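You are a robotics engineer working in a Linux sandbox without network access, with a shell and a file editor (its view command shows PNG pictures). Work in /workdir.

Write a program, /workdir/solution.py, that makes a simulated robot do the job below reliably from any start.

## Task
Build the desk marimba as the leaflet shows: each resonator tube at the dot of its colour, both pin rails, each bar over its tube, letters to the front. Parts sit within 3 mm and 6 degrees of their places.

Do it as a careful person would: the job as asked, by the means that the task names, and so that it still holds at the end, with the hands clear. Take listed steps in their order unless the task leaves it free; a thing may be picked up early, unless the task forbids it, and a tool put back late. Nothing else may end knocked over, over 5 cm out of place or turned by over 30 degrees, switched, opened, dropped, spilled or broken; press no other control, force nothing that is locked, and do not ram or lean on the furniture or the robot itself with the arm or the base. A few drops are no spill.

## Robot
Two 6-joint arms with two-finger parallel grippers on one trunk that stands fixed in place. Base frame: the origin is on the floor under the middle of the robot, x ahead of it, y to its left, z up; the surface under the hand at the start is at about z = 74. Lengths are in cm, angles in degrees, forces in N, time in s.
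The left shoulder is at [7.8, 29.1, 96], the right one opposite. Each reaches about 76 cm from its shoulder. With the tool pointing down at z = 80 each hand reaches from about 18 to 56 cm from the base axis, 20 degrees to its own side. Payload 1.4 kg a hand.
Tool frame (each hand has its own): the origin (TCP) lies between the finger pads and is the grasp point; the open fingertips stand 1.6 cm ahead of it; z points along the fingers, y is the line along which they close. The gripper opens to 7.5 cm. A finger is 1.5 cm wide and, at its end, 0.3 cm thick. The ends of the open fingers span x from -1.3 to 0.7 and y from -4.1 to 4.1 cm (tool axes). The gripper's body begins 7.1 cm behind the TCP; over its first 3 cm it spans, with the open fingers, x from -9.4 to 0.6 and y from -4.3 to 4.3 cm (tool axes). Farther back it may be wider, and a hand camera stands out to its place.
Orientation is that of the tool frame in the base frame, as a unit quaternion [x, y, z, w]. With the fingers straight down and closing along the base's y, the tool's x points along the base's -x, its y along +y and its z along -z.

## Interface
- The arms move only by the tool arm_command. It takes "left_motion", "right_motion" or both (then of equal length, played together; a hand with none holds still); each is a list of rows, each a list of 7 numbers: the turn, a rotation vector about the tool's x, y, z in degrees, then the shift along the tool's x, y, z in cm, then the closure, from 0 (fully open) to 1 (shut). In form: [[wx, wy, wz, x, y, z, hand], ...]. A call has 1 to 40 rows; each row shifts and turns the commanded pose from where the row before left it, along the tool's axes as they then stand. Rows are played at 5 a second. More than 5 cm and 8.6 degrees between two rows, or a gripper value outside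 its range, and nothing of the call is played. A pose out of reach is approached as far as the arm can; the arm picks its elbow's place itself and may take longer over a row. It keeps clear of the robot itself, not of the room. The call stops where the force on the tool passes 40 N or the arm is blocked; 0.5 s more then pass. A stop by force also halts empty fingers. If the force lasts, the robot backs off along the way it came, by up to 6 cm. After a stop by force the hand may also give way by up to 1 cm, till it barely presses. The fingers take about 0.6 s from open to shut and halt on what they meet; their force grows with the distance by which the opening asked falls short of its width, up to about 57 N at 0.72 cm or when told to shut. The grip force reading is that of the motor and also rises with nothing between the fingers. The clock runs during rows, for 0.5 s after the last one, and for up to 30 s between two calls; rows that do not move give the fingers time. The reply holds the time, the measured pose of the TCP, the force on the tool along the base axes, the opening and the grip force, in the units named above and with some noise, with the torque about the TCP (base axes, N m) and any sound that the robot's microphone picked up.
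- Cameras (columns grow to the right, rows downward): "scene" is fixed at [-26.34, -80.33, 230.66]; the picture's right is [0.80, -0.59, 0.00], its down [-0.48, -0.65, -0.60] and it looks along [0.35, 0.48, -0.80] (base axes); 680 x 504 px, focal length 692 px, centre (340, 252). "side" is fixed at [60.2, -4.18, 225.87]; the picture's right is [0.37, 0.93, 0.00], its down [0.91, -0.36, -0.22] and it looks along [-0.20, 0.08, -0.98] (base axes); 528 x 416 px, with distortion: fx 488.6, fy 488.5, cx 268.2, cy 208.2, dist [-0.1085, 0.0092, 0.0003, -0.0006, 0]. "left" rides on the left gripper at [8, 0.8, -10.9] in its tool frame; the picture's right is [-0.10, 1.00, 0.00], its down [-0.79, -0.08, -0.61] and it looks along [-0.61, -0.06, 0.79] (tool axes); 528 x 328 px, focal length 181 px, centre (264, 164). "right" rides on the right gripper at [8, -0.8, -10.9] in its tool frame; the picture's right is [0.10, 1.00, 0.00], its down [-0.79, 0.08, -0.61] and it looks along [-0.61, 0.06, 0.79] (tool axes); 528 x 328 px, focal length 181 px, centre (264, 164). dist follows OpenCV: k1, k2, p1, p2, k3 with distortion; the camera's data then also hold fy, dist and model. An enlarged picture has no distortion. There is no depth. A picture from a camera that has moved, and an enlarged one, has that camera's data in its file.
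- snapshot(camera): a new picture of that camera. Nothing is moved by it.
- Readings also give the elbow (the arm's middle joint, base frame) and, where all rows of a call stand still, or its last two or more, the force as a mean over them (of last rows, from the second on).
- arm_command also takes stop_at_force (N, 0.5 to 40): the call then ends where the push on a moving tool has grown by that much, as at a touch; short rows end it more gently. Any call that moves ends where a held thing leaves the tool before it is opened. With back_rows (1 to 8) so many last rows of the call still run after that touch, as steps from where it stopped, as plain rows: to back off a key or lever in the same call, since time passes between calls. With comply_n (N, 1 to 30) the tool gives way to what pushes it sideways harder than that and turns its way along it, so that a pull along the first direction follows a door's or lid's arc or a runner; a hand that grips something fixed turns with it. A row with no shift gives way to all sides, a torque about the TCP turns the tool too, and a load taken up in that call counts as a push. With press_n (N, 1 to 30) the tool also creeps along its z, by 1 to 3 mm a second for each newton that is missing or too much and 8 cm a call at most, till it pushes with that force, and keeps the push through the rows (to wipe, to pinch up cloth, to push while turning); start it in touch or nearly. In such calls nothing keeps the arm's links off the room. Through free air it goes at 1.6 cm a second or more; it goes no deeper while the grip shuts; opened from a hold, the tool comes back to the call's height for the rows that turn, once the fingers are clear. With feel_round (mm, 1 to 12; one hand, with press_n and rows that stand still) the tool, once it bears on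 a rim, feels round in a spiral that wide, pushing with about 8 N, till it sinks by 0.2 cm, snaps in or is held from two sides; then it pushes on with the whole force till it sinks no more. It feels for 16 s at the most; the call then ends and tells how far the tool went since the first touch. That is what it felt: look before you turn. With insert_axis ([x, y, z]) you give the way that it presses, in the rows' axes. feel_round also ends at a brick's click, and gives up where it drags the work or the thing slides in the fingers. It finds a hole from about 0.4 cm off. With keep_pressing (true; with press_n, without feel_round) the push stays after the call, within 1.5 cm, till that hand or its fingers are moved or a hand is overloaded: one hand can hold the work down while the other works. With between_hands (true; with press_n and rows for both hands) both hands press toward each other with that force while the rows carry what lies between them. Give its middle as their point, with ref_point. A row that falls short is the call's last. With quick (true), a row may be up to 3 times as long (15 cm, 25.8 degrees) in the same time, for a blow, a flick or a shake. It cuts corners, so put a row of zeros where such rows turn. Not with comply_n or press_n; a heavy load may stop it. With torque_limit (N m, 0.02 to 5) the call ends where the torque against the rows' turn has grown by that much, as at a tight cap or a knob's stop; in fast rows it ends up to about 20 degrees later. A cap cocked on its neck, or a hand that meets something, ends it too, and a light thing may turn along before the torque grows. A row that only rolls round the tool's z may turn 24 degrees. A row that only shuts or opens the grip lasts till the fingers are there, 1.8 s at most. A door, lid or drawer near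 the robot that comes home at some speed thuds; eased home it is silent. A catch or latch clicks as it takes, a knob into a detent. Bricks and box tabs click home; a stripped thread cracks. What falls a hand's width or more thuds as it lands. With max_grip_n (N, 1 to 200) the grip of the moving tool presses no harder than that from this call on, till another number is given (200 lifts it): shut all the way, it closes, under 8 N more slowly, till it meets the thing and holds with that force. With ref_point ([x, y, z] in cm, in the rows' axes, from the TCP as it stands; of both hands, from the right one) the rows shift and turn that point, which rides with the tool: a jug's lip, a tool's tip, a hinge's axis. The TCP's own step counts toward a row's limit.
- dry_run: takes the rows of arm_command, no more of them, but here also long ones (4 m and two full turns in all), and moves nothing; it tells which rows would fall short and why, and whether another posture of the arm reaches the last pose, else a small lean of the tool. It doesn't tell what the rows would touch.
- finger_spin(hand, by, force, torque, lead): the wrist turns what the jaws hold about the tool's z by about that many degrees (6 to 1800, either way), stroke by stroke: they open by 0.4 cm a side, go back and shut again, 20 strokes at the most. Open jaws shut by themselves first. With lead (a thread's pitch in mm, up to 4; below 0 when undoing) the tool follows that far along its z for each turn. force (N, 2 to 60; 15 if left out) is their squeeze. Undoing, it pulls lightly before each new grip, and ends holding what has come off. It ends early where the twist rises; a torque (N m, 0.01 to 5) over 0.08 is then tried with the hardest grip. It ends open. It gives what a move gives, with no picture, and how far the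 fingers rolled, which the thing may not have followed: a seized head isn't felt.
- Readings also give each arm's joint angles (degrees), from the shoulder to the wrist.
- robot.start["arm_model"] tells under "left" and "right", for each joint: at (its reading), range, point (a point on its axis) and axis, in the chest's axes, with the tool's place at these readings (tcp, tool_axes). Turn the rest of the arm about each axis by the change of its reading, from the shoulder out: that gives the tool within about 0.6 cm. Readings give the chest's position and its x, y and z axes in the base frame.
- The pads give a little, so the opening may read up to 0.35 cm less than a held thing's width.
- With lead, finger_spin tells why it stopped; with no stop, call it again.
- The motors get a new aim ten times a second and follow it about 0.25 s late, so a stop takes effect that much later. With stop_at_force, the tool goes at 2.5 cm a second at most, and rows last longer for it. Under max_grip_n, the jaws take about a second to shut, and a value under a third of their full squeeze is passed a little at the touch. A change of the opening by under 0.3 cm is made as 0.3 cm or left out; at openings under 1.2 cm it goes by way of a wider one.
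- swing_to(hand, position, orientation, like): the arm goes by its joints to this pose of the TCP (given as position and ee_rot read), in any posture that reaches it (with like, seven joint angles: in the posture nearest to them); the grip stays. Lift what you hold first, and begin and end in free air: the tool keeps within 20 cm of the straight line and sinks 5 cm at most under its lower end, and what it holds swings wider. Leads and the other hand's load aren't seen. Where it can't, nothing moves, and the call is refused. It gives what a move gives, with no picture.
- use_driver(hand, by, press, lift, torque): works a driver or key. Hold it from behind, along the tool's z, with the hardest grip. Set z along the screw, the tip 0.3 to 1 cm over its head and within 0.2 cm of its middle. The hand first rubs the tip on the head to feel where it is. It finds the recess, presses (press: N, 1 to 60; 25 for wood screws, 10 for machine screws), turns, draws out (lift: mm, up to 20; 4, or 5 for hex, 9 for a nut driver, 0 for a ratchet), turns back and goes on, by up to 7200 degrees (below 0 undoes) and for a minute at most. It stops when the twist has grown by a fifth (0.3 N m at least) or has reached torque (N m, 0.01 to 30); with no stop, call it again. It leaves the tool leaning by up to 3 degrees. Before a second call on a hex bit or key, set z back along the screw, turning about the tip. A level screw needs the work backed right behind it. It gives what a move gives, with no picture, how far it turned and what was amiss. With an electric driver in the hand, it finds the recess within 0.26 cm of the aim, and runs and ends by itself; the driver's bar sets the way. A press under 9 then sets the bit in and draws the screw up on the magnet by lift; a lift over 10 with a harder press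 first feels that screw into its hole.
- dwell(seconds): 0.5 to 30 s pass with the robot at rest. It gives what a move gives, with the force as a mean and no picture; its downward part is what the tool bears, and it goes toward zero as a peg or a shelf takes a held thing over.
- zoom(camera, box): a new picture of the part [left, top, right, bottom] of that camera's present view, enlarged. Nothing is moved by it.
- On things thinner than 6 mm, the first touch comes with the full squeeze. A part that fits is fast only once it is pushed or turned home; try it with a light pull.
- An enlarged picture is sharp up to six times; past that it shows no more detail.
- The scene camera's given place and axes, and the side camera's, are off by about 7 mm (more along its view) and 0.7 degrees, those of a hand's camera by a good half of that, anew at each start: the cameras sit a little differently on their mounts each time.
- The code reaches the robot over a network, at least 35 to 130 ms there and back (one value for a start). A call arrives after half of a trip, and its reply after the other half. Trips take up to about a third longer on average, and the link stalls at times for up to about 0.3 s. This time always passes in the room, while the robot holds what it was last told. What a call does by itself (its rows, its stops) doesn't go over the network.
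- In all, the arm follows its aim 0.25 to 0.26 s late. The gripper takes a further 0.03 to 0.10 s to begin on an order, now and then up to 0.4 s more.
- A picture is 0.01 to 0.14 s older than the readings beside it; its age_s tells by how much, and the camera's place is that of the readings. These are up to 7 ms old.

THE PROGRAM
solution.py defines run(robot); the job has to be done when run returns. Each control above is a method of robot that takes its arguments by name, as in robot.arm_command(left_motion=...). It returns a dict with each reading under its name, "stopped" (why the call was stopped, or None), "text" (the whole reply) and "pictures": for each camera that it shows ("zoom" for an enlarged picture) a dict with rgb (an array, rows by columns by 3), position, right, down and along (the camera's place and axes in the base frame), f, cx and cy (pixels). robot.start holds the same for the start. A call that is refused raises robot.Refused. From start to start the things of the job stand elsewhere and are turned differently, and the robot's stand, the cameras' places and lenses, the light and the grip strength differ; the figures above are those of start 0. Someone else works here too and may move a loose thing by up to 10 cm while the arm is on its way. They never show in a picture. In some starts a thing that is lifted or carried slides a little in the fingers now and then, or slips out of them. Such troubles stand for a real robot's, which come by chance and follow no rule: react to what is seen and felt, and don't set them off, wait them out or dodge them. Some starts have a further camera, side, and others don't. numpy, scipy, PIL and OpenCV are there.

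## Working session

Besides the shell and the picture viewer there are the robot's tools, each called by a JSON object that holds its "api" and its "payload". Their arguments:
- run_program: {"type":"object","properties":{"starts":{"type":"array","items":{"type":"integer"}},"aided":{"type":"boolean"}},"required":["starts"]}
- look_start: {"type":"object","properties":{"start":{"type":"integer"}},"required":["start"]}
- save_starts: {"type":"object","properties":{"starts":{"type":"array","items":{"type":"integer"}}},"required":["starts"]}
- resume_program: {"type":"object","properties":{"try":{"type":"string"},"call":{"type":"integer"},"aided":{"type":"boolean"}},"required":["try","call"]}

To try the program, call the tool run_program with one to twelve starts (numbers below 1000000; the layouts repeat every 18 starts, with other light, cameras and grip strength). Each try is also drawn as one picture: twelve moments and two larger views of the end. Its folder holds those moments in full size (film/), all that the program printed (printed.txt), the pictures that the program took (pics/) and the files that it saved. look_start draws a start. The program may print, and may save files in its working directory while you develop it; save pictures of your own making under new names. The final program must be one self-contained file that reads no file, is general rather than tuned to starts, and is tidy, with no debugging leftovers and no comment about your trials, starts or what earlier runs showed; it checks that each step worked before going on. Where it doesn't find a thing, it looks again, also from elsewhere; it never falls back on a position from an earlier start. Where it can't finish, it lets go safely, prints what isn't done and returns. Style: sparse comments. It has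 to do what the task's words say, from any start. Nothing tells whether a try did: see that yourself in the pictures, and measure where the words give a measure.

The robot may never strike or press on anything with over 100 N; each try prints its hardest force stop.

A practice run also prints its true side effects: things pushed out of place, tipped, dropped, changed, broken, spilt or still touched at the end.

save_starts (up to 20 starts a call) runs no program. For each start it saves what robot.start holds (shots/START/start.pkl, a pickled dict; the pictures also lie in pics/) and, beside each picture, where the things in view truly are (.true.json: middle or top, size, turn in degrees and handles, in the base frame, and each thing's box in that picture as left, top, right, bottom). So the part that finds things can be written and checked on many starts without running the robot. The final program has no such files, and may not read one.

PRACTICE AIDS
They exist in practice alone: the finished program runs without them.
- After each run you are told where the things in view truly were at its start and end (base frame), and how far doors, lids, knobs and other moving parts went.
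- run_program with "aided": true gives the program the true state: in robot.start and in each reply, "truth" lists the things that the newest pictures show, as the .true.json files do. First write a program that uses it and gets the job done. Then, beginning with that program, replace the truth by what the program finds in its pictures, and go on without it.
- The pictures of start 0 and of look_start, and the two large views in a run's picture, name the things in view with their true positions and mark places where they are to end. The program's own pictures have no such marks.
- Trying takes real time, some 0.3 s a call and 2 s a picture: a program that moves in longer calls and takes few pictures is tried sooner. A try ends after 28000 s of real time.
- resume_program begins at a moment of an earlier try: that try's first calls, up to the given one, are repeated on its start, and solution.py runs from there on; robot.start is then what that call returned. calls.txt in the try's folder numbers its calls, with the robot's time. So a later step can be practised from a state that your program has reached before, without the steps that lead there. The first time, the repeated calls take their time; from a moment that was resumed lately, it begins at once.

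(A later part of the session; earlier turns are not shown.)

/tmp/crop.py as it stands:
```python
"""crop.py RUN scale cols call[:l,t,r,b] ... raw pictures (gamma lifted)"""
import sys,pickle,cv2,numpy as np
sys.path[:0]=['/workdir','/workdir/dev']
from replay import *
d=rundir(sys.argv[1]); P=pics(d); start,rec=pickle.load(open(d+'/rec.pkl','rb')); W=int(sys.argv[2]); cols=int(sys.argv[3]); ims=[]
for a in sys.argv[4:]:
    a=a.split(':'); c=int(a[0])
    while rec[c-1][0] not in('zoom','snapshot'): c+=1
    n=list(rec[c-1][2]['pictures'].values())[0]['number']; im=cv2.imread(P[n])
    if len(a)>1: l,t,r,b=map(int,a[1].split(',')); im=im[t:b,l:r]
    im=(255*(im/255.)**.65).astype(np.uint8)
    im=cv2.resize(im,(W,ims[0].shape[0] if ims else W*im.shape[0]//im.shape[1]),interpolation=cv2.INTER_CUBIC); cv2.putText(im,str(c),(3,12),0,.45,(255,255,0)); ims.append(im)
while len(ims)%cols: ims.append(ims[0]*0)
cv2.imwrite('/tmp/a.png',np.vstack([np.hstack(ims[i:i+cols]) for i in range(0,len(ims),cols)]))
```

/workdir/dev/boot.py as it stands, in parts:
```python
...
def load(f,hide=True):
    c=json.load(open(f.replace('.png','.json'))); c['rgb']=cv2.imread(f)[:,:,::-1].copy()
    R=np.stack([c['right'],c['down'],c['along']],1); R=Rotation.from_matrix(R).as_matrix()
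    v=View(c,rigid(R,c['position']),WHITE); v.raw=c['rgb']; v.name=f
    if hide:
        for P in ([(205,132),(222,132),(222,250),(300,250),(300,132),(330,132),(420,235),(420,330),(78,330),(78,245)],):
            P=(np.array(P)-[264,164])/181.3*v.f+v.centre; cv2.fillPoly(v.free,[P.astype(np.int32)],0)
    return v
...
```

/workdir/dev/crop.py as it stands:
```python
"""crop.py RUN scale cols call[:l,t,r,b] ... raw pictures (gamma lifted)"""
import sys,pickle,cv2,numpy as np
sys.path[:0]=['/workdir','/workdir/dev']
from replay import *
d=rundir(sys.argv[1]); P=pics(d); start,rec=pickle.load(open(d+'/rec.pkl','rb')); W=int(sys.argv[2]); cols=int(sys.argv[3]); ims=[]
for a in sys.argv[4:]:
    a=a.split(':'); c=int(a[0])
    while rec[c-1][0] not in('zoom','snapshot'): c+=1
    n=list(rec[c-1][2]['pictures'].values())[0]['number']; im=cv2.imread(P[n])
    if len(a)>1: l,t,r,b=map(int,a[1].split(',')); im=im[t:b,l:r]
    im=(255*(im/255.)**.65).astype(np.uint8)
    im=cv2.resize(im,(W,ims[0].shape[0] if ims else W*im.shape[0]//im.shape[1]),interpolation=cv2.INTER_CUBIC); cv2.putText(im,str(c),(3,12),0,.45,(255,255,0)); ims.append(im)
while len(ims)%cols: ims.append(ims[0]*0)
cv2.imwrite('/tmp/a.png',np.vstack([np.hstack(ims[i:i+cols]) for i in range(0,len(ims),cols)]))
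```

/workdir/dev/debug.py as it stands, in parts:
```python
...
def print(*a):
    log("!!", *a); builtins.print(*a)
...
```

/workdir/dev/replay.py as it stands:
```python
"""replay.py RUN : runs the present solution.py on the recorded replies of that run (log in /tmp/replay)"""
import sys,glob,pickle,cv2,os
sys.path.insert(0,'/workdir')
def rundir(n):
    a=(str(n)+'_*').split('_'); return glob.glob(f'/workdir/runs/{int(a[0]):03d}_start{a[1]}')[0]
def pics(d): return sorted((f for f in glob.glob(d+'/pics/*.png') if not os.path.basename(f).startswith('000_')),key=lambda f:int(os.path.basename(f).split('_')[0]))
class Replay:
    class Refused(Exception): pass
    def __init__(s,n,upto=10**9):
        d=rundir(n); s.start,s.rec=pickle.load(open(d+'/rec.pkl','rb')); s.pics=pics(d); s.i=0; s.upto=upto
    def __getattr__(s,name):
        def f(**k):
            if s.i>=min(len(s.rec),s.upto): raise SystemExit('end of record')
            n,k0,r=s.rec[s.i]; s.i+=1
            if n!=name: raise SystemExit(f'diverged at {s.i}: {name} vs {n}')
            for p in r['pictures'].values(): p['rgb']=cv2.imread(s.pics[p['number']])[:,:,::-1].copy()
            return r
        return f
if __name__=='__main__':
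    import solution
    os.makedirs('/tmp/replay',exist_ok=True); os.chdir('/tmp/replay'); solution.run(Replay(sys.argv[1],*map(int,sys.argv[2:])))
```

View /tmp/a.png

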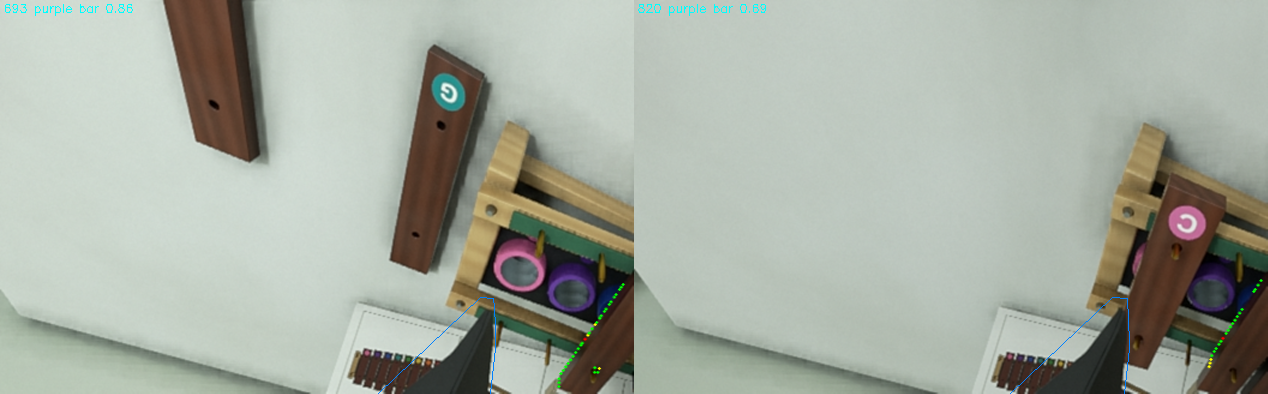

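```bash
cd /workdir && python3 dev/crop.py 13_12 520 2 655 668; python3 - <<'E'
import pickle
s,rec=pickle.load(open('/workdir/runs/013_start12/rec.pkl','rb'))
print(rec[653][2]['left_position'],rec[655][1],rec[655][2]['text'][:700])
E
```

```text
[46.25, 23.88, 77.75] {'left_motion': [[0.06, 0.02, -0.03, -1.24, -0.03, -2.76, 1.0], [0.1, 0.0, -0.04, -1.24, -0.03, -2.77, 1.0], [0.1, 0.01, -0.05, -1.23, -0.03, -2.76, 1.0], [0.09, 0.01, -0.05, -1.06, -0.04, -2.37, 1.0], [2.24, 0.07, 4.66, 1.16, -2.69, -0.51, 1.0], [2.31, 0.08, 4.8, 0.93, -2.8, -0.41, 1.0], [2.36, 0.09, 4.91, 0.7, -2.88, -0.29, 1.0], [2.4, 0.09, 4.97, 0.44, -2.94, -0.17, 1.0], [2.4, 0.1, 5.0, 0.19, -2.97, -0.04, 1.0], [2.39, 0.09, 4.98, -0.07, -2.98, 0.07, 1.0], [2.35, 0.09, 4.9, -0.32, -2.95, 0.2, 1.0], [2.29, 0.09, 4.8, -0.58, -2.91, 0.32, 1.0], [2.22, 0.08, 4.65, -0.83, -2.83, 0.43, 1.0], [2.14, 0.08, 4.49, -1.04, -2.73, 0.54, 1.0], [2.03, 0.08, 4.3, -1.27, -2.62, 0.63, 1.0], [0.0, 0.0, 0.0, 0.0, 0.0, 0.0, 1.0]]} clock: 880.1
left_position: [44.02, 19.18, 89.57]
left_ee_rot: [0.094, 0.972, -0.028, 0.214]
left_ft_force: [1.9, -0.5, 0.3]
left_wrist_torque: [0.01, -0.03, 0.02]
left_finger_gap: 0.61
left_grasp_force: 0.0
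left_joint angles: [15.9, 16.5, 0.0, 105.9, 32.6, 91.2, 4.6]
left_elbow: [15.19, 27.38, 121.31]
right_position: [25.82, -38.04, 97.42]
right_ee_rot: [0.0, 1.0, 0.02, 0.002]
right_ft_force: [0.4, 0.4, 0.4]
right_wrist_torque: [-0.01, -0.01, -0.02]
right_finger_gap: 3.76
right_grasp_force: 0.0
right_joint angles: [-19.8, -3.1, 0.0, 108.9, 74.8, 87.8, -19.7]
right_elbow: [6.51, -30.2, 122.39]
left joints allow a turn about the tool's z of: [120.0, -110.0]
chest position: [-0.0, 0.0, 95.99]
```

View /tmp/a.png

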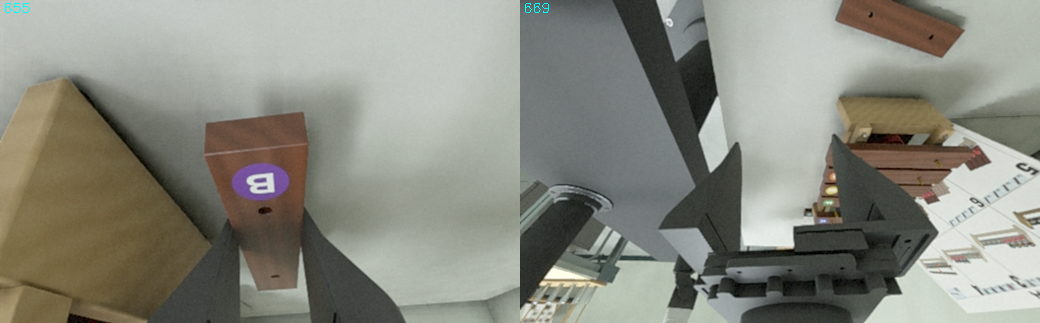

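```bash
cd /workdir; ls; wc -l src/*.py; cat src/a_geometry.py src/b_parts.py
```

```text
dev
pics
runs
shots
solution.py
src
start0
   90 src/a_geometry.py
  124 src/b_parts.py
  340 src/c_vision.py
   97 src/d_kinematics.py
  170 src/e_arm.py
  189 src/f_desk.py
  119 src/g_plan.py
  302 src/h_job.py
 1431 total
"""Builds the desk marimba: tubes, then pin rails, then bars.

Parts are found by fitting 3-D models to the hand cameras' pictures. A held part and the frame
are fitted in the same pictures, so their relative pose does not depend on the arm's readings.
"""
import itertools
from collections import namedtuple
from functools import cached_property

import cv2
import numpy as np
from scipy.spatial.transform import Rotation

# ---------------------------------------------------------------- rigid poses

UP = np.array([0.0, 0.0, 1.0])


def rigid(rot=np.eye(3), at=(0, 0, 0)):
    pose = np.eye(4)
    pose[:3, :3], pose[:3, 3] = rot, at
    return pose


def turn(*degrees):
    return Rotation.from_rotvec(np.ravel(degrees), degrees=True).as_matrix()


def turn_of(rot):
    return Rotation.from_matrix(rot[:3, :3]).as_rotvec(degrees=True)


def planar(x, y, z, yaw=0.0):
    return rigid(turn(0, 0, yaw), (x, y, z))


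def inverse(pose):
    return rigid(pose[:3, :3].T, -pose[:3, :3].T @ pose[:3, 3])


def apply(pose, points):
    return np.asarray(points, float) @ pose[:3, :3].T + pose[:3, 3]


def shifted(pose, by):
    return rigid(pose[:3, :3], pose[:3, 3] + by)


def raised(pose, by):
    return shifted(pose, by * UP)


def turned(pose, rot, about):
    return rigid(rot @ pose[:3, :3], rot @ (pose[:3, 3] - about) + about)


def blend(a, b, share):
    rot = a[:3, :3] @ turn(share * turn_of(a[:3, :3].T @ b[:3, :3]))
    return rigid(rot, a[:3, 3] + share * (b[:3, 3] - a[:3, 3]))


def norm(v):
    return np.linalg.norm(v, axis=-1)


def unit(v):
    return v / np.maximum(norm(v), 1e-9)[..., None]


def wrap(degrees):
    return (degrees + 180) % 360 - 180


def heading(v):
    return np.degrees(np.arctan2(v[1], v[0]))


def lean(pose):
    return np.degrees(np.arccos(np.clip(pose[2, 2], -1, 1)))


def ring(x, y, z, radius, count):
    a = (np.arange(count) + 0.5) * 2 * np.pi / count
    return np.stack([x + radius * np.cos(a), y + radius * np.sin(a), np.full(count, float(z))], 1)


def grid(xs, ys, zs):
    return np.array(list(itertools.product(xs, ys, zs)), float)


# ---------------------------------------------------------------- the kit

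TABLE = 74.0
COLOURS = ("red", "orange", "yellow", "green", "teal", "blue", "purple", "pink")
GREY, BLACK, WOOD, ROSE, FELT, BRASS, METAL, BORE = range(8, 16)

# Per material: hue, saturation and log brightness against the table. Light hardly changes the hue.
HUE, SATURATION, BRIGHTNESS = np.array([
    (-28, 0.35, -0.7), (-5, 0.32, -0.45), (20, 0.29, -0.3), (90, 0.24, -0.85),
    (151, 0.25, -0.6), (-166, 0.29, -0.7), (-125, 0.19, -0.55), (-59, 0.145, -0.25),
    (0, 0, -0.05), (0, 0, -1.5), (5, 0.13, -0.5), (-14, 0.16, -1.05),
    (116, 0.12, -0.95), (13, 0.30, -1.0), (0, 0, -0.7), (-14, 0.10, -2.0)], np.float32).T
HUE_AXIS = np.exp(1j * np.radians(HUE))
SPREADS = np.stack([0.022 + 0.15 * SATURATION, np.where(SATURATION, 0.009, 0.022), np.where(SATURATION, 0.65, 0.5)])
SPREADS[:, METAL], SPREADS[:, BORE] = (0.025, 0.025, 0.9), (0.08, 0.04, 0.6)
CONTRAST = ~np.eye(len(HUE), dtype=bool)
CONTRAST[[GREY, METAL, WOOD, BRASS], [METAL, GREY, BRASS, WOOD]] = False

PITCH = 4.1
STATIONS = (np.arange(8) - 3.5) * PITCH
PLATE_TOP, BOARD_TOP, DOWEL_TOP, DOWEL_X = 7.42, 8.0, 9.82, 17.6
COLLAR, FELT_TOP, PIN_TOP = 1.42, 1.62, 4.22

Solid = namedtuple("Solid", "material x y half low high round taper holes lining")


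def box(material, x, y, width, depth, low, high, holes=(), lining=BORE):
    return Solid(material, x, y, (width / 2, depth / 2), low, high, False, 0, holes, lining)


def rod(material, x, y, radius, low, high, holes=(), taper=0):
    return Solid(material, x, y, (radius, radius), low, high, True, taper, holes, METAL)


def peg(material, x, y, radius, low, high):
    return [rod(material, x, y, radius, low, high - 0.25), rod(material, x, y, radius, high - 0.25, high, taper=0.4)]


def corners_of(solids):
    return np.vstack([grid((s.x - s.half[0], s.x + s.half[0]), (s.y - s.half[1], s.y + s.half[1]),
                           (s.low, s.high)) for s in solids])


class Body:
    """A piece of the kit; pose is where it was last seen. Fingers close along its own x.

    A part's seat is its place on the frame, entry the height over the seat at which it meets
    its hole or pins, feet the points that must then line up, spins the turns that leave it alike,
    and holds the points at which it may be grasped.
    """
    spins, sweep, least_edges = (0,), 360, 25
    yaws, tilts, rolls = (90,), (-20, -10, 0, 10, 20, 27, 34), (0,)

    def __init__(self, name, key, solids):
        self.name, self.key, self.solids = name, key, solids
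        self.low, self.high = corners_of(solids).min(0), corners_of(solids).max(0)
        self.shell = grid(*(np.linspace(a, b, 2 + int((b - a) / 2.5)) for a, b in zip(self.low, self.high)))
        self.pose, self.seated, self.tumbles = None, False, []

    @property
    def centre(self):
        return apply(self.pose, (self.low + self.high) / 2)


class Frame(Body):
    least_edges = 100

    def __init__(self):
        solids = [box(BLACK, 0, 0, 33.44, 6.76, PLATE_TOP - 0.5, PLATE_TOP,
                      [(x, 0, 1.58) for x in STATIONS], BLACK)]
        solids += [rod(k, x, -2.6, 0.56, PLATE_TOP, PLATE_TOP + 0.06) for k, x in enumerate(STATIONS)]
        solids += [box(WOOD, 0, y, 33.44, 0.9, 0.9, 3.2) for y in (-4.0, 4.0)]
        for x, depth, dowel in ((-DOWEL_X, 15.1, 5.8), (DOWEL_X, 11.8, 4.14)):
            solids.append(box(WOOD, x, 0, 1.76, depth, 0.4, BOARD_TOP))
            solids += [s for y in (-dowel, dowel) for s in peg(METAL, x, y, 0.3, BOARD_TOP, DOWEL_TOP)]
        super().__init__("frame", WOOD, solids)


class Tube(Body):
    spins, sweep, width = range(0, 360, 15), 0, 3.6
    feet, play = np.zeros((1, 3)), 0.08
    tilts = (-45, *Body.tilts, 45)

    def __init__(self, k):
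        height = (7.35, 6.5, 5.7, 5.3, 4.6, 4.0, 3.5, 3.3)[k]
        neck, bore = height - COLLAR, [(0, 0, 1.38)]
        super().__init__(f"{COLOURS[k]} tube", k, [rod(k, 0, 0, 1.8, height - 0.09, height, bore, 0.7),
                                                   rod(k, 0, 0, 1.8, neck, height - 0.09, bore),
                                                   rod(METAL, 0, 0, 1.5, 0, neck)])
        self.seat, self.entry = planar(STATIONS[k], 0, PLATE_TOP - neck), neck
        self.holds = grid([0], [0], [height - 0.85])
        self.tumbles = [rigid(turn(87, 0, 0), (0, 0, 1.5))]


class Rail(Body):
    """Held by two neighbouring pins, so that the camera sees both of its ends."""
    spins, sweep, width, least_edges = (0, 180), 180, PITCH + 0.38, 70
    feet, play = grid((-DOWEL_X, DOWEL_X), [0], [0]), 0.1
    tilts = (-30, *Body.tilts, 41)

    def __init__(self, side):
        solids = [box(WOOD, 0, 0, 37.0, 1.54, 0, 1.4, [(x, 0, 0.31) for x in self.feet[:, 0]]),
                  box(FELT, 0, 0, 32.7, 1.15, 1.4, FELT_TOP)]
        solids += [s for x in STATIONS for s in peg(BRASS, x, 0, 0.19, FELT_TOP, PIN_TOP)]
        super().__init__("rear rail" if side > 0 else "front rail", FELT, solids)
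        self.seat, self.entry = planar(0, side * 4.968, BOARD_TOP, -side * 2.7), DOWEL_TOP - BOARD_TOP
        self.holds = grid(PITCH * np.arange(-2, 3), [0], [2.8])
        self.tumbles = [rigid(turn(90, 0, 0), (0, 0, 0.77))]


class Bar(Body):
    width, play = 3.4, 0.12
    yaws, rolls = (90, -90), (-8, 0, 8)

    def __init__(self, k):
        length = 20.5 - 0.7 * k
        self.feet = grid([0], (-0.276 * length, 0.276 * length), [0])
        super().__init__(f"{COLOURS[k]} bar", k, [
            box(ROSE, 0, 0, 3.4, length, 0, 1.5, [(0, y, 0.3) for y in self.feet[:, 1]]),
            rod(k, 0, 1.7 - length / 2, 1.07, 1.5, 1.51)])
        self.seat, self.entry = planar(STATIONS[k], 0, BOARD_TOP + FELT_TOP), PIN_TOP - FELT_TOP
        self.holds = grid([0], (-0.38 * length, -2.5, 0, 2.5, 0.38 * length), [0.95])
```

```bash
cd /workdir; cat src/c_vision.py src/d_kinematics.py
```

```text
# ---------------------------------------------------------------- seeing


def cast(solid, origin, rays):
    """Depth at which each ray meets the solid, inf where it misses."""
    o = origin - (solid.x, solid.y, 0)
    rays = np.where(np.abs(rays) < 1e-9, 1e-9, rays)
    a, b = (solid.low - o[2]) / rays[:, 2], (solid.high - o[2]) / rays[:, 2]
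    near, far = np.minimum(a, b), np.maximum(a, b)
    if solid.round:
        radius, growth = solid.half[0] - solid.taper * (o[2] - solid.low), -solid.taper * rays[:, 2]
        square, middle = (rays[:, :2] ** 2).sum(1) - growth ** 2, radius * growth - rays[:, :2] @ o[:2]
        root = np.sqrt(np.maximum(middle ** 2 - square * (o[:2] @ o[:2] - radius ** 2), 0))
        near = np.maximum(near, (middle - root) / square)
        far = np.minimum(far, np.where(square > 0, (middle + root) / square, np.inf))
    else:
        for i in (0, 1):
            a, b = (-solid.half[i] - o[i]) / rays[:, i], (solid.half[i] - o[i]) / rays[:, i]
            near, far = np.maximum(near, np.minimum(a, b)), np.minimum(far, np.maximum(a, b))
    hit = (near < far) & (near > 0)
    in_hole = np.zeros(len(rays), bool)
    for x, y, radius in solid.holes:
        enters = norm(o[:2] + near[:, None] * rays[:, :2] - (x, y)) < radius
        leaves = norm(o[:2] + far[:, None] * rays[:, :2] - (x, y)) < radius
        hit &= ~(enters & leaves)
        in_hole |= enters
    return np.where(hit, near, np.inf), in_hole


def trace(bodies, eye, rays):
    """Depth, material and running number of the solid that each ray meets first."""
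    depth, material, owner = np.full(len(rays), np.inf), np.full(len(rays), GREY), np.full(len(rays), -1)
    numbers = itertools.count()
    for solids, pose in bodies:
        origin, local = apply(inverse(pose), eye), rays @ pose[:3, :3]
        directions = unit(local)
        for solid, number in zip(solids, numbers):
            middle = (solid.x, solid.y, (solid.low + solid.high) / 2) - origin
            size = solid.half[0] ** 2 + solid.half[1] ** 2 + (solid.high - solid.low) ** 2 / 4
            near = np.flatnonzero((directions @ middle) ** 2 > middle @ middle - size)
            if len(near):
                d, in_hole = cast(solid, origin, local[near])
                first = d < depth[near]
                near, in_hole = near[first], in_hole[first]
                depth[near] = d[first]
                material[near] = np.where(in_hole, solid.lining, solid.material)
                owner[near] = np.where(in_hole, -1, number)
    return depth, material, owner


def outline(solid, eye, step=0.25):
    """The solid's edges as seen from the eye, each as the middles and directions of its short pieces."""
    edges, base = [], (solid.x, solid.y, 0)

    def line(a, b):
        a, b = np.add(a, base), np.add(b, base)
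        count = 1 + int(norm(b - a) / step)
        edges.append((a + np.outer((np.arange(count) + 0.5) / count, b - a), np.tile((b - a) / count, (count, 1))))

    def circle(x, y, z, radius):
        rim = ring(x, y, z, radius, max(14, int(2 * np.pi * radius / step)))
        edges.append((rim + base, (rim - (x, y, z))[:, [1, 0, 2]] * (-1, 1, 0) * 2 * np.pi / len(rim)))

    levels = (solid.high, solid.low) if solid.high - solid.low > 0.1 else (solid.high,)
    if solid.round:
        radius = {z: solid.half[0] - solid.taper * (z - solid.low) for z in (solid.low, solid.high, eye[2])}
        for z in levels:
            circle(0, 0, z, radius[z])
        to_eye = eye[:2] - (solid.x, solid.y)
        if norm(to_eye) > abs(radius[eye[2]]):
            for side in (-1, 1):
                a = np.radians(heading(to_eye)) + side * np.arccos(radius[eye[2]] / norm(to_eye))
                line(*[(radius[z] * np.cos(a), radius[z] * np.sin(a), z) for z in (solid.low, solid.high)])
    else:
        corners = np.array([(-1, -1), (1, -1), (1, 1), (-1, 1)]) * solid.half
        for a, b in zip(corners, np.roll(corners, 1, 0)):
            line((*a, solid.low), (*a, solid.high))
            for z in levels:
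                line((*a, z), (*b, z))
    for (x, y, radius), z in itertools.product(solid.holes, levels):
        circle(x, y, z, radius)
    return edges


def shade(rgb):
    """Chroma, as a complex number whose angle is the hue, and log brightness of white-balanced colours."""
    red, green, blue = np.moveaxis(rgb + 0.03, -1, 0)
    total = red + green + blue
    return (0.707 * (red - blue) + 0.408j * (2 * green - red - blue)) / total, np.log(total / 3)


def likeness(chroma, brightness, material):
    turned_chroma, lighter = chroma / HUE_AXIS[material], brightness - BRIGHTNESS[material]
    full, spread = SATURATION[material], SPREADS[:, material]
    paler = turned_chroma.real - np.clip(turned_chroma.real, full * np.exp(-1.4 * np.maximum(lighter, 0)), full)
    grain = 0.003 * np.exp(-brightness)
    distance = ((paler / np.hypot(spread[0], grain)) ** 2 + (lighter / spread[2]) ** 2
                + (turned_chroma.imag / np.hypot(spread[1] + 0.03 * abs(chroma), grain)) ** 2)
    return np.square(np.square(1 / (1 + distance / 6)))


class View:
    """One picture, with the camera's pose in the base frame."""

    def __init__(self, picture, pose, white, hidden=()):
        self.rgb = picture["rgb"].astype(np.float32) / np.asarray(white, np.float32)
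        self.f, self.centre = picture["f"], np.array([picture["cx"], picture["cy"]])
        self.size = np.array(self.rgb.shape[1::-1])
        self.pose = pose
        self.free = np.ones(self.rgb.shape[:2], np.uint8)
        for corners in hidden:
            hull = cv2.convexHull(np.clip(self.project(corners), -1e4, 1e4).astype(np.int32))
            cv2.fillConvexPoly(self.free, hull, 0)
        self.free[[0, 1, -2, -1]] = 0
        self.free[:, [0, 1, -2, -1]] = 0

    def project(self, points):
        q = (points - self.pose[:3, 3]) @ self.pose[:3, :3]
        return self.centre + self.f * q[..., :2] / np.maximum(q[..., 2:], 0.05)

    def rays(self, pixels):
        flat = (pixels - self.centre) / self.f
        return np.c_[flat, np.ones(len(flat))] @ self.pose[:3, :3].T

    def at_height(self, pixels, z):
        rays = self.rays(pixels)
        depth = (z - self.pose[2, 3]) / np.minimum(rays[:, 2], -1e-3)
        return self.pose[:3, 3] + rays * depth[:, None]

    def cells(self, pixels):
        cell = np.clip(pixels, 0, self.size - 1).astype(int)
        return cell[..., 1], cell[..., 0]

    def sees(self, pixels):
        return self.free[self.cells(pixels)] > 0

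    def colours(self, pixels):
        pixels = (pixels - 0.5).astype(np.float32)
        return cv2.remap(self.rgb, pixels[..., 0], pixels[..., 1], cv2.INTER_LINEAR,
                         borderMode=cv2.BORDER_REPLICATE)

    @cached_property
    def shares(self):
        """For each material, how likely each pixel shows it."""
        shades = shade(cv2.GaussianBlur(self.rgb, (0, 0), 0.7))
        like = np.stack([likeness(*shades, material) for material in range(len(HUE))])
        return like / (like.sum(0) + 1e-4)


Edges = namedtuple("Edges", "points normals inner outer clean body worth")


def visible_edges(view, bodies, others):
    """Points on the bodies' edges that part two materials; clean ones have no other edge close by.

    Bodies and others are lists of (solids, pose); others only hide or back the edges.
    The points of a long edge are worth less each, as they tend to be mistaken together.
    """
    eye = view.pose[:3, 3]
    placed = [(solid, pose) for solids, pose in bodies for solid in solids]
    lines = [(apply(pose, middles), directions @ pose[:3, :3].T, np.full(len(middles), number))
             for number, (solid, pose) in enumerate(placed)
             for middles, directions in outline(solid, apply(inverse(pose), eye))]
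    points, pieces, owners = map(np.concatenate, zip(*lines))
    line = np.repeat(np.arange(len(lines)), [len(middles) for middles, _, _ in lines])
    pixels = view.project(points)
    strokes = 100 * (view.project(points + 0.01 * pieces) - pixels)
    keep = np.diff(np.cumsum(norm(strokes) * view.sees(pixels)) // 3.5, prepend=0) > 0
    points, pixels, owners, line = points[keep], pixels[keep], owners[keep], line[keep]
    normals = unit(strokes[keep])[:, ::-1] * (1, -1)
    rays = view.rays(np.vstack([pixels + s * normals for s in (-2.0, -0.3, 0.3, 2.0)]))
    depth, material, owner = (table.reshape(4, -1) for table in trace([*bodies, *others], eye, rays))
    flip = owner[1] != owners
    normals[flip] *= -1
    for table in (depth, material, owner):
        table[:, flip] = table[::-1, flip]
    own_depth = (points - eye) @ view.pose[:3, 2]
    keep = ((owner[1] == owners) & CONTRAST[material[0], material[3]] & CONTRAST[material[1], material[2]]
            & (depth[1] > own_depth - 0.6) & (depth[2] > own_depth - 0.3)
            & view.sees(pixels - 4 * normals) & view.sees(pixels + 4 * normals))
    clean = (material[0] == material[1]) & (material[2] == material[3])
    body = np.repeat(np.arange(len(bodies)), [len(solids) for solids, _ in bodies])[owners]
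    worth = 1.5 / (1 + np.bincount(line, keep)[line] / 16)
    return Edges(*(column[keep] for column in (points, normals, material[0], material[3], clean, body, worth)))


def match_edges(view, edges, reach):
    """Offset along each normal, in pixels, of the matching edge, and how sure the match is."""
    pixels, normals = view.project(edges.points), edges.normals
    steps = np.arange(-reach - 3, reach + 4.0)
    line = pixels[:, None] + steps[:, None] * normals[:, None]
    along = (normals[:, ::-1] * (1, -1))[:, None]
    rgb = (view.colours(line - along) + view.colours(line) + view.colours(line + along)) / 3
    shades = shade(rgb)
    own, other = likeness(*shades, edges.inner[:, None]), likeness(*shades, edges.outer[:, None])
    inside = own / (own + other + 0.003)
    outside = (other + 0.001) / (own + other + 0.003)
    slope = norm(rgb[:, 2:] - rgb[:, :-2])
    contrast = slope / (norm(rgb[:, 2:] + rgb[:, :-2]) / 2 + 0.1)
    left, mid, right = slope[:, 1:-3], slope[:, 2:-2], slope[:, 3:-1]
    seen = view.sees(line)
    typical = np.maximum(inside[:, 1:-5], inside[:, :-6]) * np.maximum(outside[:, 5:-1], outside[:, 6:])
    # Sheen and exposure change a colour, but hardly the way in which it differs from its neighbour.
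    found, known = (np.stack([chroma.real, chroma.imag, 0.15 * brightness], -1)
                    for chroma, brightness in (shades, (SATURATION * HUE_AXIS, BRIGHTNESS)))
    expected = unit(known[edges.inner] - known[edges.outer])
    agreement = (unit(found[:, 1:-5] - found[:, 5:-1]) * expected[:, None]).sum(-1)
    sure = (np.maximum(typical, 0.3 * np.maximum(agreement, 0) ** 4) * np.tanh(contrast[:, 2:-2] / 0.2)
            * ((mid >= left) & (mid > right) & seen[:, :-6] & seen[:, 6:]))
    best = np.argmax(sure * np.exp(-0.7 * (steps[3:-3] / reach) ** 2), 1)
    at = np.arange(len(best)), best
    fine = 0.5 * (right[at] - left[at]) / np.maximum(2 * mid[at] - left[at] - right[at], 1e-6)
    return steps[3:-3][best] + np.clip(fine, -0.5, 0.5), sure[at]


def edge_terms(pose, view, edges, local, target, sure, reach, tighten, plays):
    """Per edge point: how it moves with the pose, its error, its weight, whether it is in place, its body."""
    points, blur = apply(pose, local), np.where(edges.clean, 0, 1.2)
    error = ((target - view.project(points)) * edges.normals).sum(1)
    q = (points - view.pose[:3, 3]) @ view.pose[:3, :3]
    pull = np.c_[edges.normals, -(edges.normals * q[:, :2]).sum(1) / q[:, 2]] * (view.f / q[:, 2:])
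    pull = pull @ view.pose[:3, :3].T
    spread = np.hypot(max(0.6, tighten * reach), blur)
    weight = edges.worth * sure / (1 + (error / spread) ** 2) ** 1.5 / (1 + spread ** 2 + 2 * blur)
    weight *= np.where(edges.inner < len(COLOURS), 1 + min(tighten * reach, 3) ** 2, 1)
    close = (sure > 0) & (np.abs(error) < np.hypot(np.maximum(1, (0.07 + plays[edges.body]) * view.f / q[:, 2]), blur))
    return np.c_[np.radians(np.cross(points - pose[:3, 3], pull)), pull], error, weight, close, edges.body


def hue_votes(matches):
    """How many of the kit's colours show inside the edges as they should, less those that show otherwise."""
    chroma = np.zeros(len(HUE), complex)
    for view, edges, *_ in matches:
        inside = view.rgb[view.cells(view.project(edges.points) - 2 * edges.normals)]
        np.add.at(chroma, edges.inner, shade(inside)[0])
    shown = np.flatnonzero(abs(chroma[:len(COLOURS)]) > 0.4)
    hues = (chroma[shown, None] / HUE_AXIS[:len(COLOURS)]).real.argmax(1)
    return 2 * (hues == shown).sum() - len(shown)


Fit = namedtuple("Fit", "pose quality count score spread hues")


def fit(views, bodies, pose, loose, others, search):
    """Refines the pose of joined bodies, each given as (solids, place, play), by their edges.

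    loose gives the doubt in the starting pose about (degrees) and along (cm) its own axes.
    Quality is the share of the expected edges that was found in place, and is low as well
    if those are missing that fix the body in some one direction. Score is the number found
    less the number missing, and spread the pose's covariance.
    """
    start, plays = pose, np.array([play for _, _, play in bodies])
    axes = np.kron(np.eye(2), pose[:3, :3]) / loose
    weight = axes @ axes.T
    for span in [s for s in (search, search, search / 2, search / 4) if s > 0.2] + [0.2, 0.15]:
        placed, matches = [(solids, pose @ at) for solids, at, _ in bodies], []
        for view in views:
            edges = visible_edges(view, placed, others)
            if len(edges.points):
                scale = view.f / np.median((edges.points - view.pose[:3, 3]) @ view.pose[:3, 2])
                reach = int(np.clip(span * scale, 3, 45))
                offset, sure = match_edges(view, edges, reach)
                target = view.project(edges.points) + offset[:, None] * edges.normals
                matches.append((view, edges, apply(inverse(pose), edges.points), target, sure * (sure > 0.12), reach))
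        if sum(np.count_nonzero(match[4]) for match in matches) < 8:
            return Fit(pose, 0.0, 0, 0, None, 0)
        for tighten in (0.6, 0.4, 0.25, 0.15, 0.15):
            drift = np.r_[turn_of(pose[:3, :3] @ start[:3, :3].T), pose[:3, 3] - start[:3, 3]]
            terms = map(np.concatenate, zip(*(edge_terms(pose, *match, tighten, plays) for match in matches)))
            rows, errors, weights, close, owners = terms
            lhs, rhs = weight.copy(), -weight @ drift
            for owner in np.unique(owners):
                own = owners == owner
                weighted = rows[own].T * weights[own]
                give = np.eye(6) + weighted @ rows[own] * (plays[owner] * np.array([4, 4, 4, 1, 1, 0.5])) ** 2
                weighted = np.linalg.solve(give, weighted)
                lhs, rhs = lhs + weighted @ rows[own], rhs + weighted @ errors[own]
            change = np.linalg.solve(lhs, rhs)
            pose = rigid(turn(change[:3]) @ pose[:3, :3], pose[:3, 3] + change[3:])
    worth = np.concatenate([edges.worth for _, edges, *_ in matches])
    pulls = unit(rows[:, 3:]) * np.sqrt(worth)[:, None]
    shares = np.linalg.solve(pulls.T @ pulls + 2 * np.eye(3), pulls[close].T @ pulls[close] + 1.3 * np.eye(3))
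    quality = min(np.average(close, weights=worth), 1.4 * np.linalg.eigvals(shares).real.min())
    return Fit(pose, quality, len(close), worth @ (2 * close - 1), np.linalg.inv(lhs), hue_votes(matches))


def probes(solids, rest):
    """Points on top of a resting body, by material, and points just beside it."""
    corners = apply(rest, corners_of(solids))
    low, high = corners.min(0) - 1.5, corners.max(0) + 1.5
    xs, ys = np.arange(low[0], high[0], 0.2), np.arange(low[1], high[1], 0.2)
    eye = 2000 * UP
    rays = unit(grid(xs, ys, [0]) - eye)
    depth, material, _ = trace([(solids, rest)], eye, rays)
    plain = np.isin(material, (GREY, METAL))
    points = eye + rays * np.where(plain, np.median(depth[~plain]), depth)[:, None]
    away = cv2.distanceTransform(plain.reshape(len(xs), -1).astype(np.uint8), cv2.DIST_L2, 3).ravel()
    rng = np.random.default_rng(0)
    groups = {m: rng.permutation(points[material == m])[:int(2 * np.sqrt((material == m).sum()))]
              for m in np.unique(material) if m not in (GREY, METAL, BORE, BRASS)}
    return groups, rng.permutation(points[(away > 3) & (away < 6)])[:40]


def candidates(view, solids, rest, key, allowed, most):
    """Likely poses of a body that lies as in rest, but anywhere and turned any way."""
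    groups, beside = probes(solids, rest)
    if key not in groups:
        return []
    anchor = groups[key][np.argmin(norm(groups[key] - groups[key].mean(0)))]
    seeds = view.at_height(np.argwhere((view.shares[key] > 0.4) & (view.free > 0))[:, ::-1] + 0.5, anchor[2])
    seeds = seeds[allowed(seeds)]
    for cell in (0.3, 0.5, 0.8, 1.2, 2.0):
        seeds = seeds[np.unique(np.round(seeds[:, :2] / cell), axis=0, return_index=True)[1]]
        if len(seeds) < 350:
            break
    if not len(seeds):
        return []
    own = view.shares[list(groups)].sum(0)
    tests = [(points, view.shares[m], np.sqrt(len(points))) for m, points in groups.items()]
    tests.append((beside, 1 - own, 5.0))
    yaws = np.arange(0, 360, np.degrees(0.5 / norm(beside - anchor).max()))
    scores = np.zeros((len(yaws), len(seeds)))
    for score, yaw in zip(scores, yaws):
        rot = turn(0, 0, yaw)
        for points, share, weight in tests:
            cells = view.cells(view.project(seeds[:, None] + (points - anchor) @ rot.T))
            score += weight * np.log(np.where(view.free[cells], share[cells], 0.3).mean(1) + 0.05)
    scores = np.exp(scores / sum(t[2] for t in tests))
    poses, extent = [], np.abs(corners_of(solids)).max(0) + 0.8
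    for flat in np.argsort(-scores, axis=None)[:3000]:
        i, j = np.unravel_index(flat, scores.shape)
        if scores[i, j] < 0.35 or len(poses) == most:
            break
        rot = turn(0, 0, yaws[i])
        pose = rigid(rot, seeds[j] - rot @ anchor) @ rest
        if all((np.abs(apply(inverse(other), pose[:3, 3])) > extent).any() for other in poses):
            poses.append(pose)
    return poses


# ---------------------------------------------------------------- the arms' geometry

HANDS = ("left", "right")
SIDE = {"left": 1, "right": -1}
UPPER_ARM, FOREARM, WRIST_LINK, ELBOW_STRAIGHT = 26.4, 25.23, 7.4, 13.77
WRIST = np.array([-4.4, 0, -16.63])
CAMERA_BLOCK = np.array([8.8, 0, -12.3])
ARM_BASE = {hand: np.array([6.0, 30.0 * SIDE[hand], 96.0]) for hand in HANDS}
BASE_PLATE = np.array([(-16.4, -42.3, 78.4), (16.4, 42.3, 84.7)])
DOWNWARD = np.diag([-1.0, 1.0, -1.0])
FULL_GAP = 7.5


def pointing(yaw, tilt=0.0, roll=0.0):
    """Tool axes with the fingers down, tipped away from the hand's camera by tilt."""
    return Rotation.from_euler("ZXY", [yaw, roll, -tilt], degrees=True).as_matrix() @ DOWNWARD


def joint_angles(hand, poses):
    """Swing, shoulder, elbow, wrist pitch, wrist yaw and roll for tool poses (..., 4, 4)."""
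    x, y, z = (poses[..., :3, i] for i in range(3))
    wrist = poses[..., :3, 3] + poses[..., :3, :3] @ WRIST - ARM_BASE[hand]
    out = unit(wrist * (1, 1, 0))
    pitch = np.arctan2((z * out).sum(-1), z[..., 2]) % (2 * np.pi)
    r = (wrist * out).sum(-1) - 2.0 - WRIST_LINK * np.sin(pitch)
    h = wrist[..., 2] - WRIST_LINK * np.cos(pitch)
    cosine = (r * r + h * h - UPPER_ARM ** 2 - FOREARM ** 2) / (2 * UPPER_ARM * FOREARM)
    bend = np.arccos(np.clip(cosine, -1, 1))
    shoulder = np.arctan2(r, h) - np.arctan2(FOREARM * np.sin(bend), UPPER_ARM + FOREARM * np.cos(bend))
    elbow = bend + np.radians(ELBOW_STRAIGHT)
    hinge = -np.cos(pitch)[..., None] * out + np.sin(pitch)[..., None] * UP
    return np.degrees(np.stack([
        np.arctan2(out[..., 1], out[..., 0]), shoulder, elbow - np.maximum(cosine - 1, 0),
        pitch - shoulder - elbow, np.arcsin(np.clip((z * np.cross(UP, out)).sum(-1), -1, 1)),
        np.arctan2((hinge * y).sum(-1), -(hinge * x).sum(-1))], -1))


def reach_margin(hand, poses):
    """Degrees that the tightest joint has left, or their like in stretch; below zero is out of reach."""
    q = joint_angles(hand, poses)
    joints = np.minimum(q - (-120, -40, 0, -88, -70, -118), (120, 118, 168, 88, 70, 118) - q).min(-1)
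    slack = (UPPER_ARM + FOREARM) * (1 - np.cos(np.radians(q[..., 2] - ELBOW_STRAIGHT) / 2)) - 0.6
    camera = poses[..., :2, 3] + poses[..., :2, :3] @ CAMERA_BLOCK
    return np.minimum(joints, 5 * np.minimum(slack, norm(camera - ARM_BASE[hand][:2]) - 9))


def within_reach(hand, pose, margin=2):
    """The pose, moved toward or away from the arm's base as little as is needed to reach it."""
    out = unit((pose[:3, 3] - ARM_BASE[hand]) * (1, 1, 0))
    shifts = np.arange(-25, 15, 0.25)
    poses = np.array([shifted(pose, s * out) for s in shifts])
    return poses[np.argmax(np.minimum(reach_margin(hand, poses), margin) - 0.01 * np.abs(shifts))]


def plate_room(points):
    return norm(points - np.clip(points, *BASE_PLATE))


def run_up(hand, pose):
    """A pose just above, from which every joint turns past its friction on the way down."""
    nudged = np.array([pose @ rigid(turn(step[:3]), step[3:]) for step in 0.01 * np.eye(6)])
    slopes = (joint_angles(hand, nudged) - joint_angles(hand, pose)) / 0.01
    step = np.linalg.lstsq(slopes.T, (-0.35, -1.2, -1.8, 3.0, 0.8, 0.8), rcond=None)[0].clip(-2.5, 2.5)
    return pose @ rigid(turn(step[:3]), step[3:])


def crossing(hand, start, end):
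    """Poses along a straight way on which the wrist turns within its range."""
    angles = []
    for pose in (start, end):
        yaw, roll, tilt = Rotation.from_matrix(pose[:3, :3] @ DOWNWARD).as_euler("ZXY", degrees=True)
        angles.append(np.array([wrap(yaw - heading(pose[:3, 3] - ARM_BASE[hand])), -tilt, roll]))
    count = 2 + int(max(norm(end[:3, 3] - start[:3, 3]) / 3, norm(angles[1] - angles[0]) / 6))
    return [within_reach(hand, rigid(pointing(yaw + heading(at - ARM_BASE[hand]), tilt, roll), at))
            for at, (yaw, tilt, roll) in zip(np.linspace(start[:3, 3], end[:3, 3], count),
                                             np.linspace(*angles, count))]


def finger(side, gap, faces=(0, 1)):
    """Points on a finger's inner (0) and outer (1) face, in the tool frame."""
    levels = (-7.0, -5.5, -4.0, -2.0, 0.0, 1.5)
    points = []
    for z in (1.5, 1.0, 0.5, *range(0, -8, -1)):
        back = np.interp(z, levels, (-9.5, -8.4, -5.2, -3.2, -1.9, -1.2))
        thickness = np.interp(z, levels, (2.3, 2.3, 1.6, 0.9, 0.6, 0.3))
        points.append(grid(np.linspace(back, 0.65, 5), [side * (gap / 2 + f * thickness) for f in faces], [z]))
    return np.vstack(points)


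def gripper(gap):
    """Points on the outside of the hand, in the tool frame."""
    return np.vstack([finger(-1, gap, [1]), finger(1, gap, [1]),
                      grid(np.linspace(-9.4, 0.6, 4), np.linspace(-4.3, 4.3, 4), [-7.1]),
                      grid((-9.4, 0.6), (-4.3, 4.3), [-9]), ring(-4.4, 0, -14, 5, 6),
                      CAMERA_BLOCK + grid((-1.4, 1.4), (-2, 2), (-1.4, 1.4)), [(4, 0, -11)]])
```

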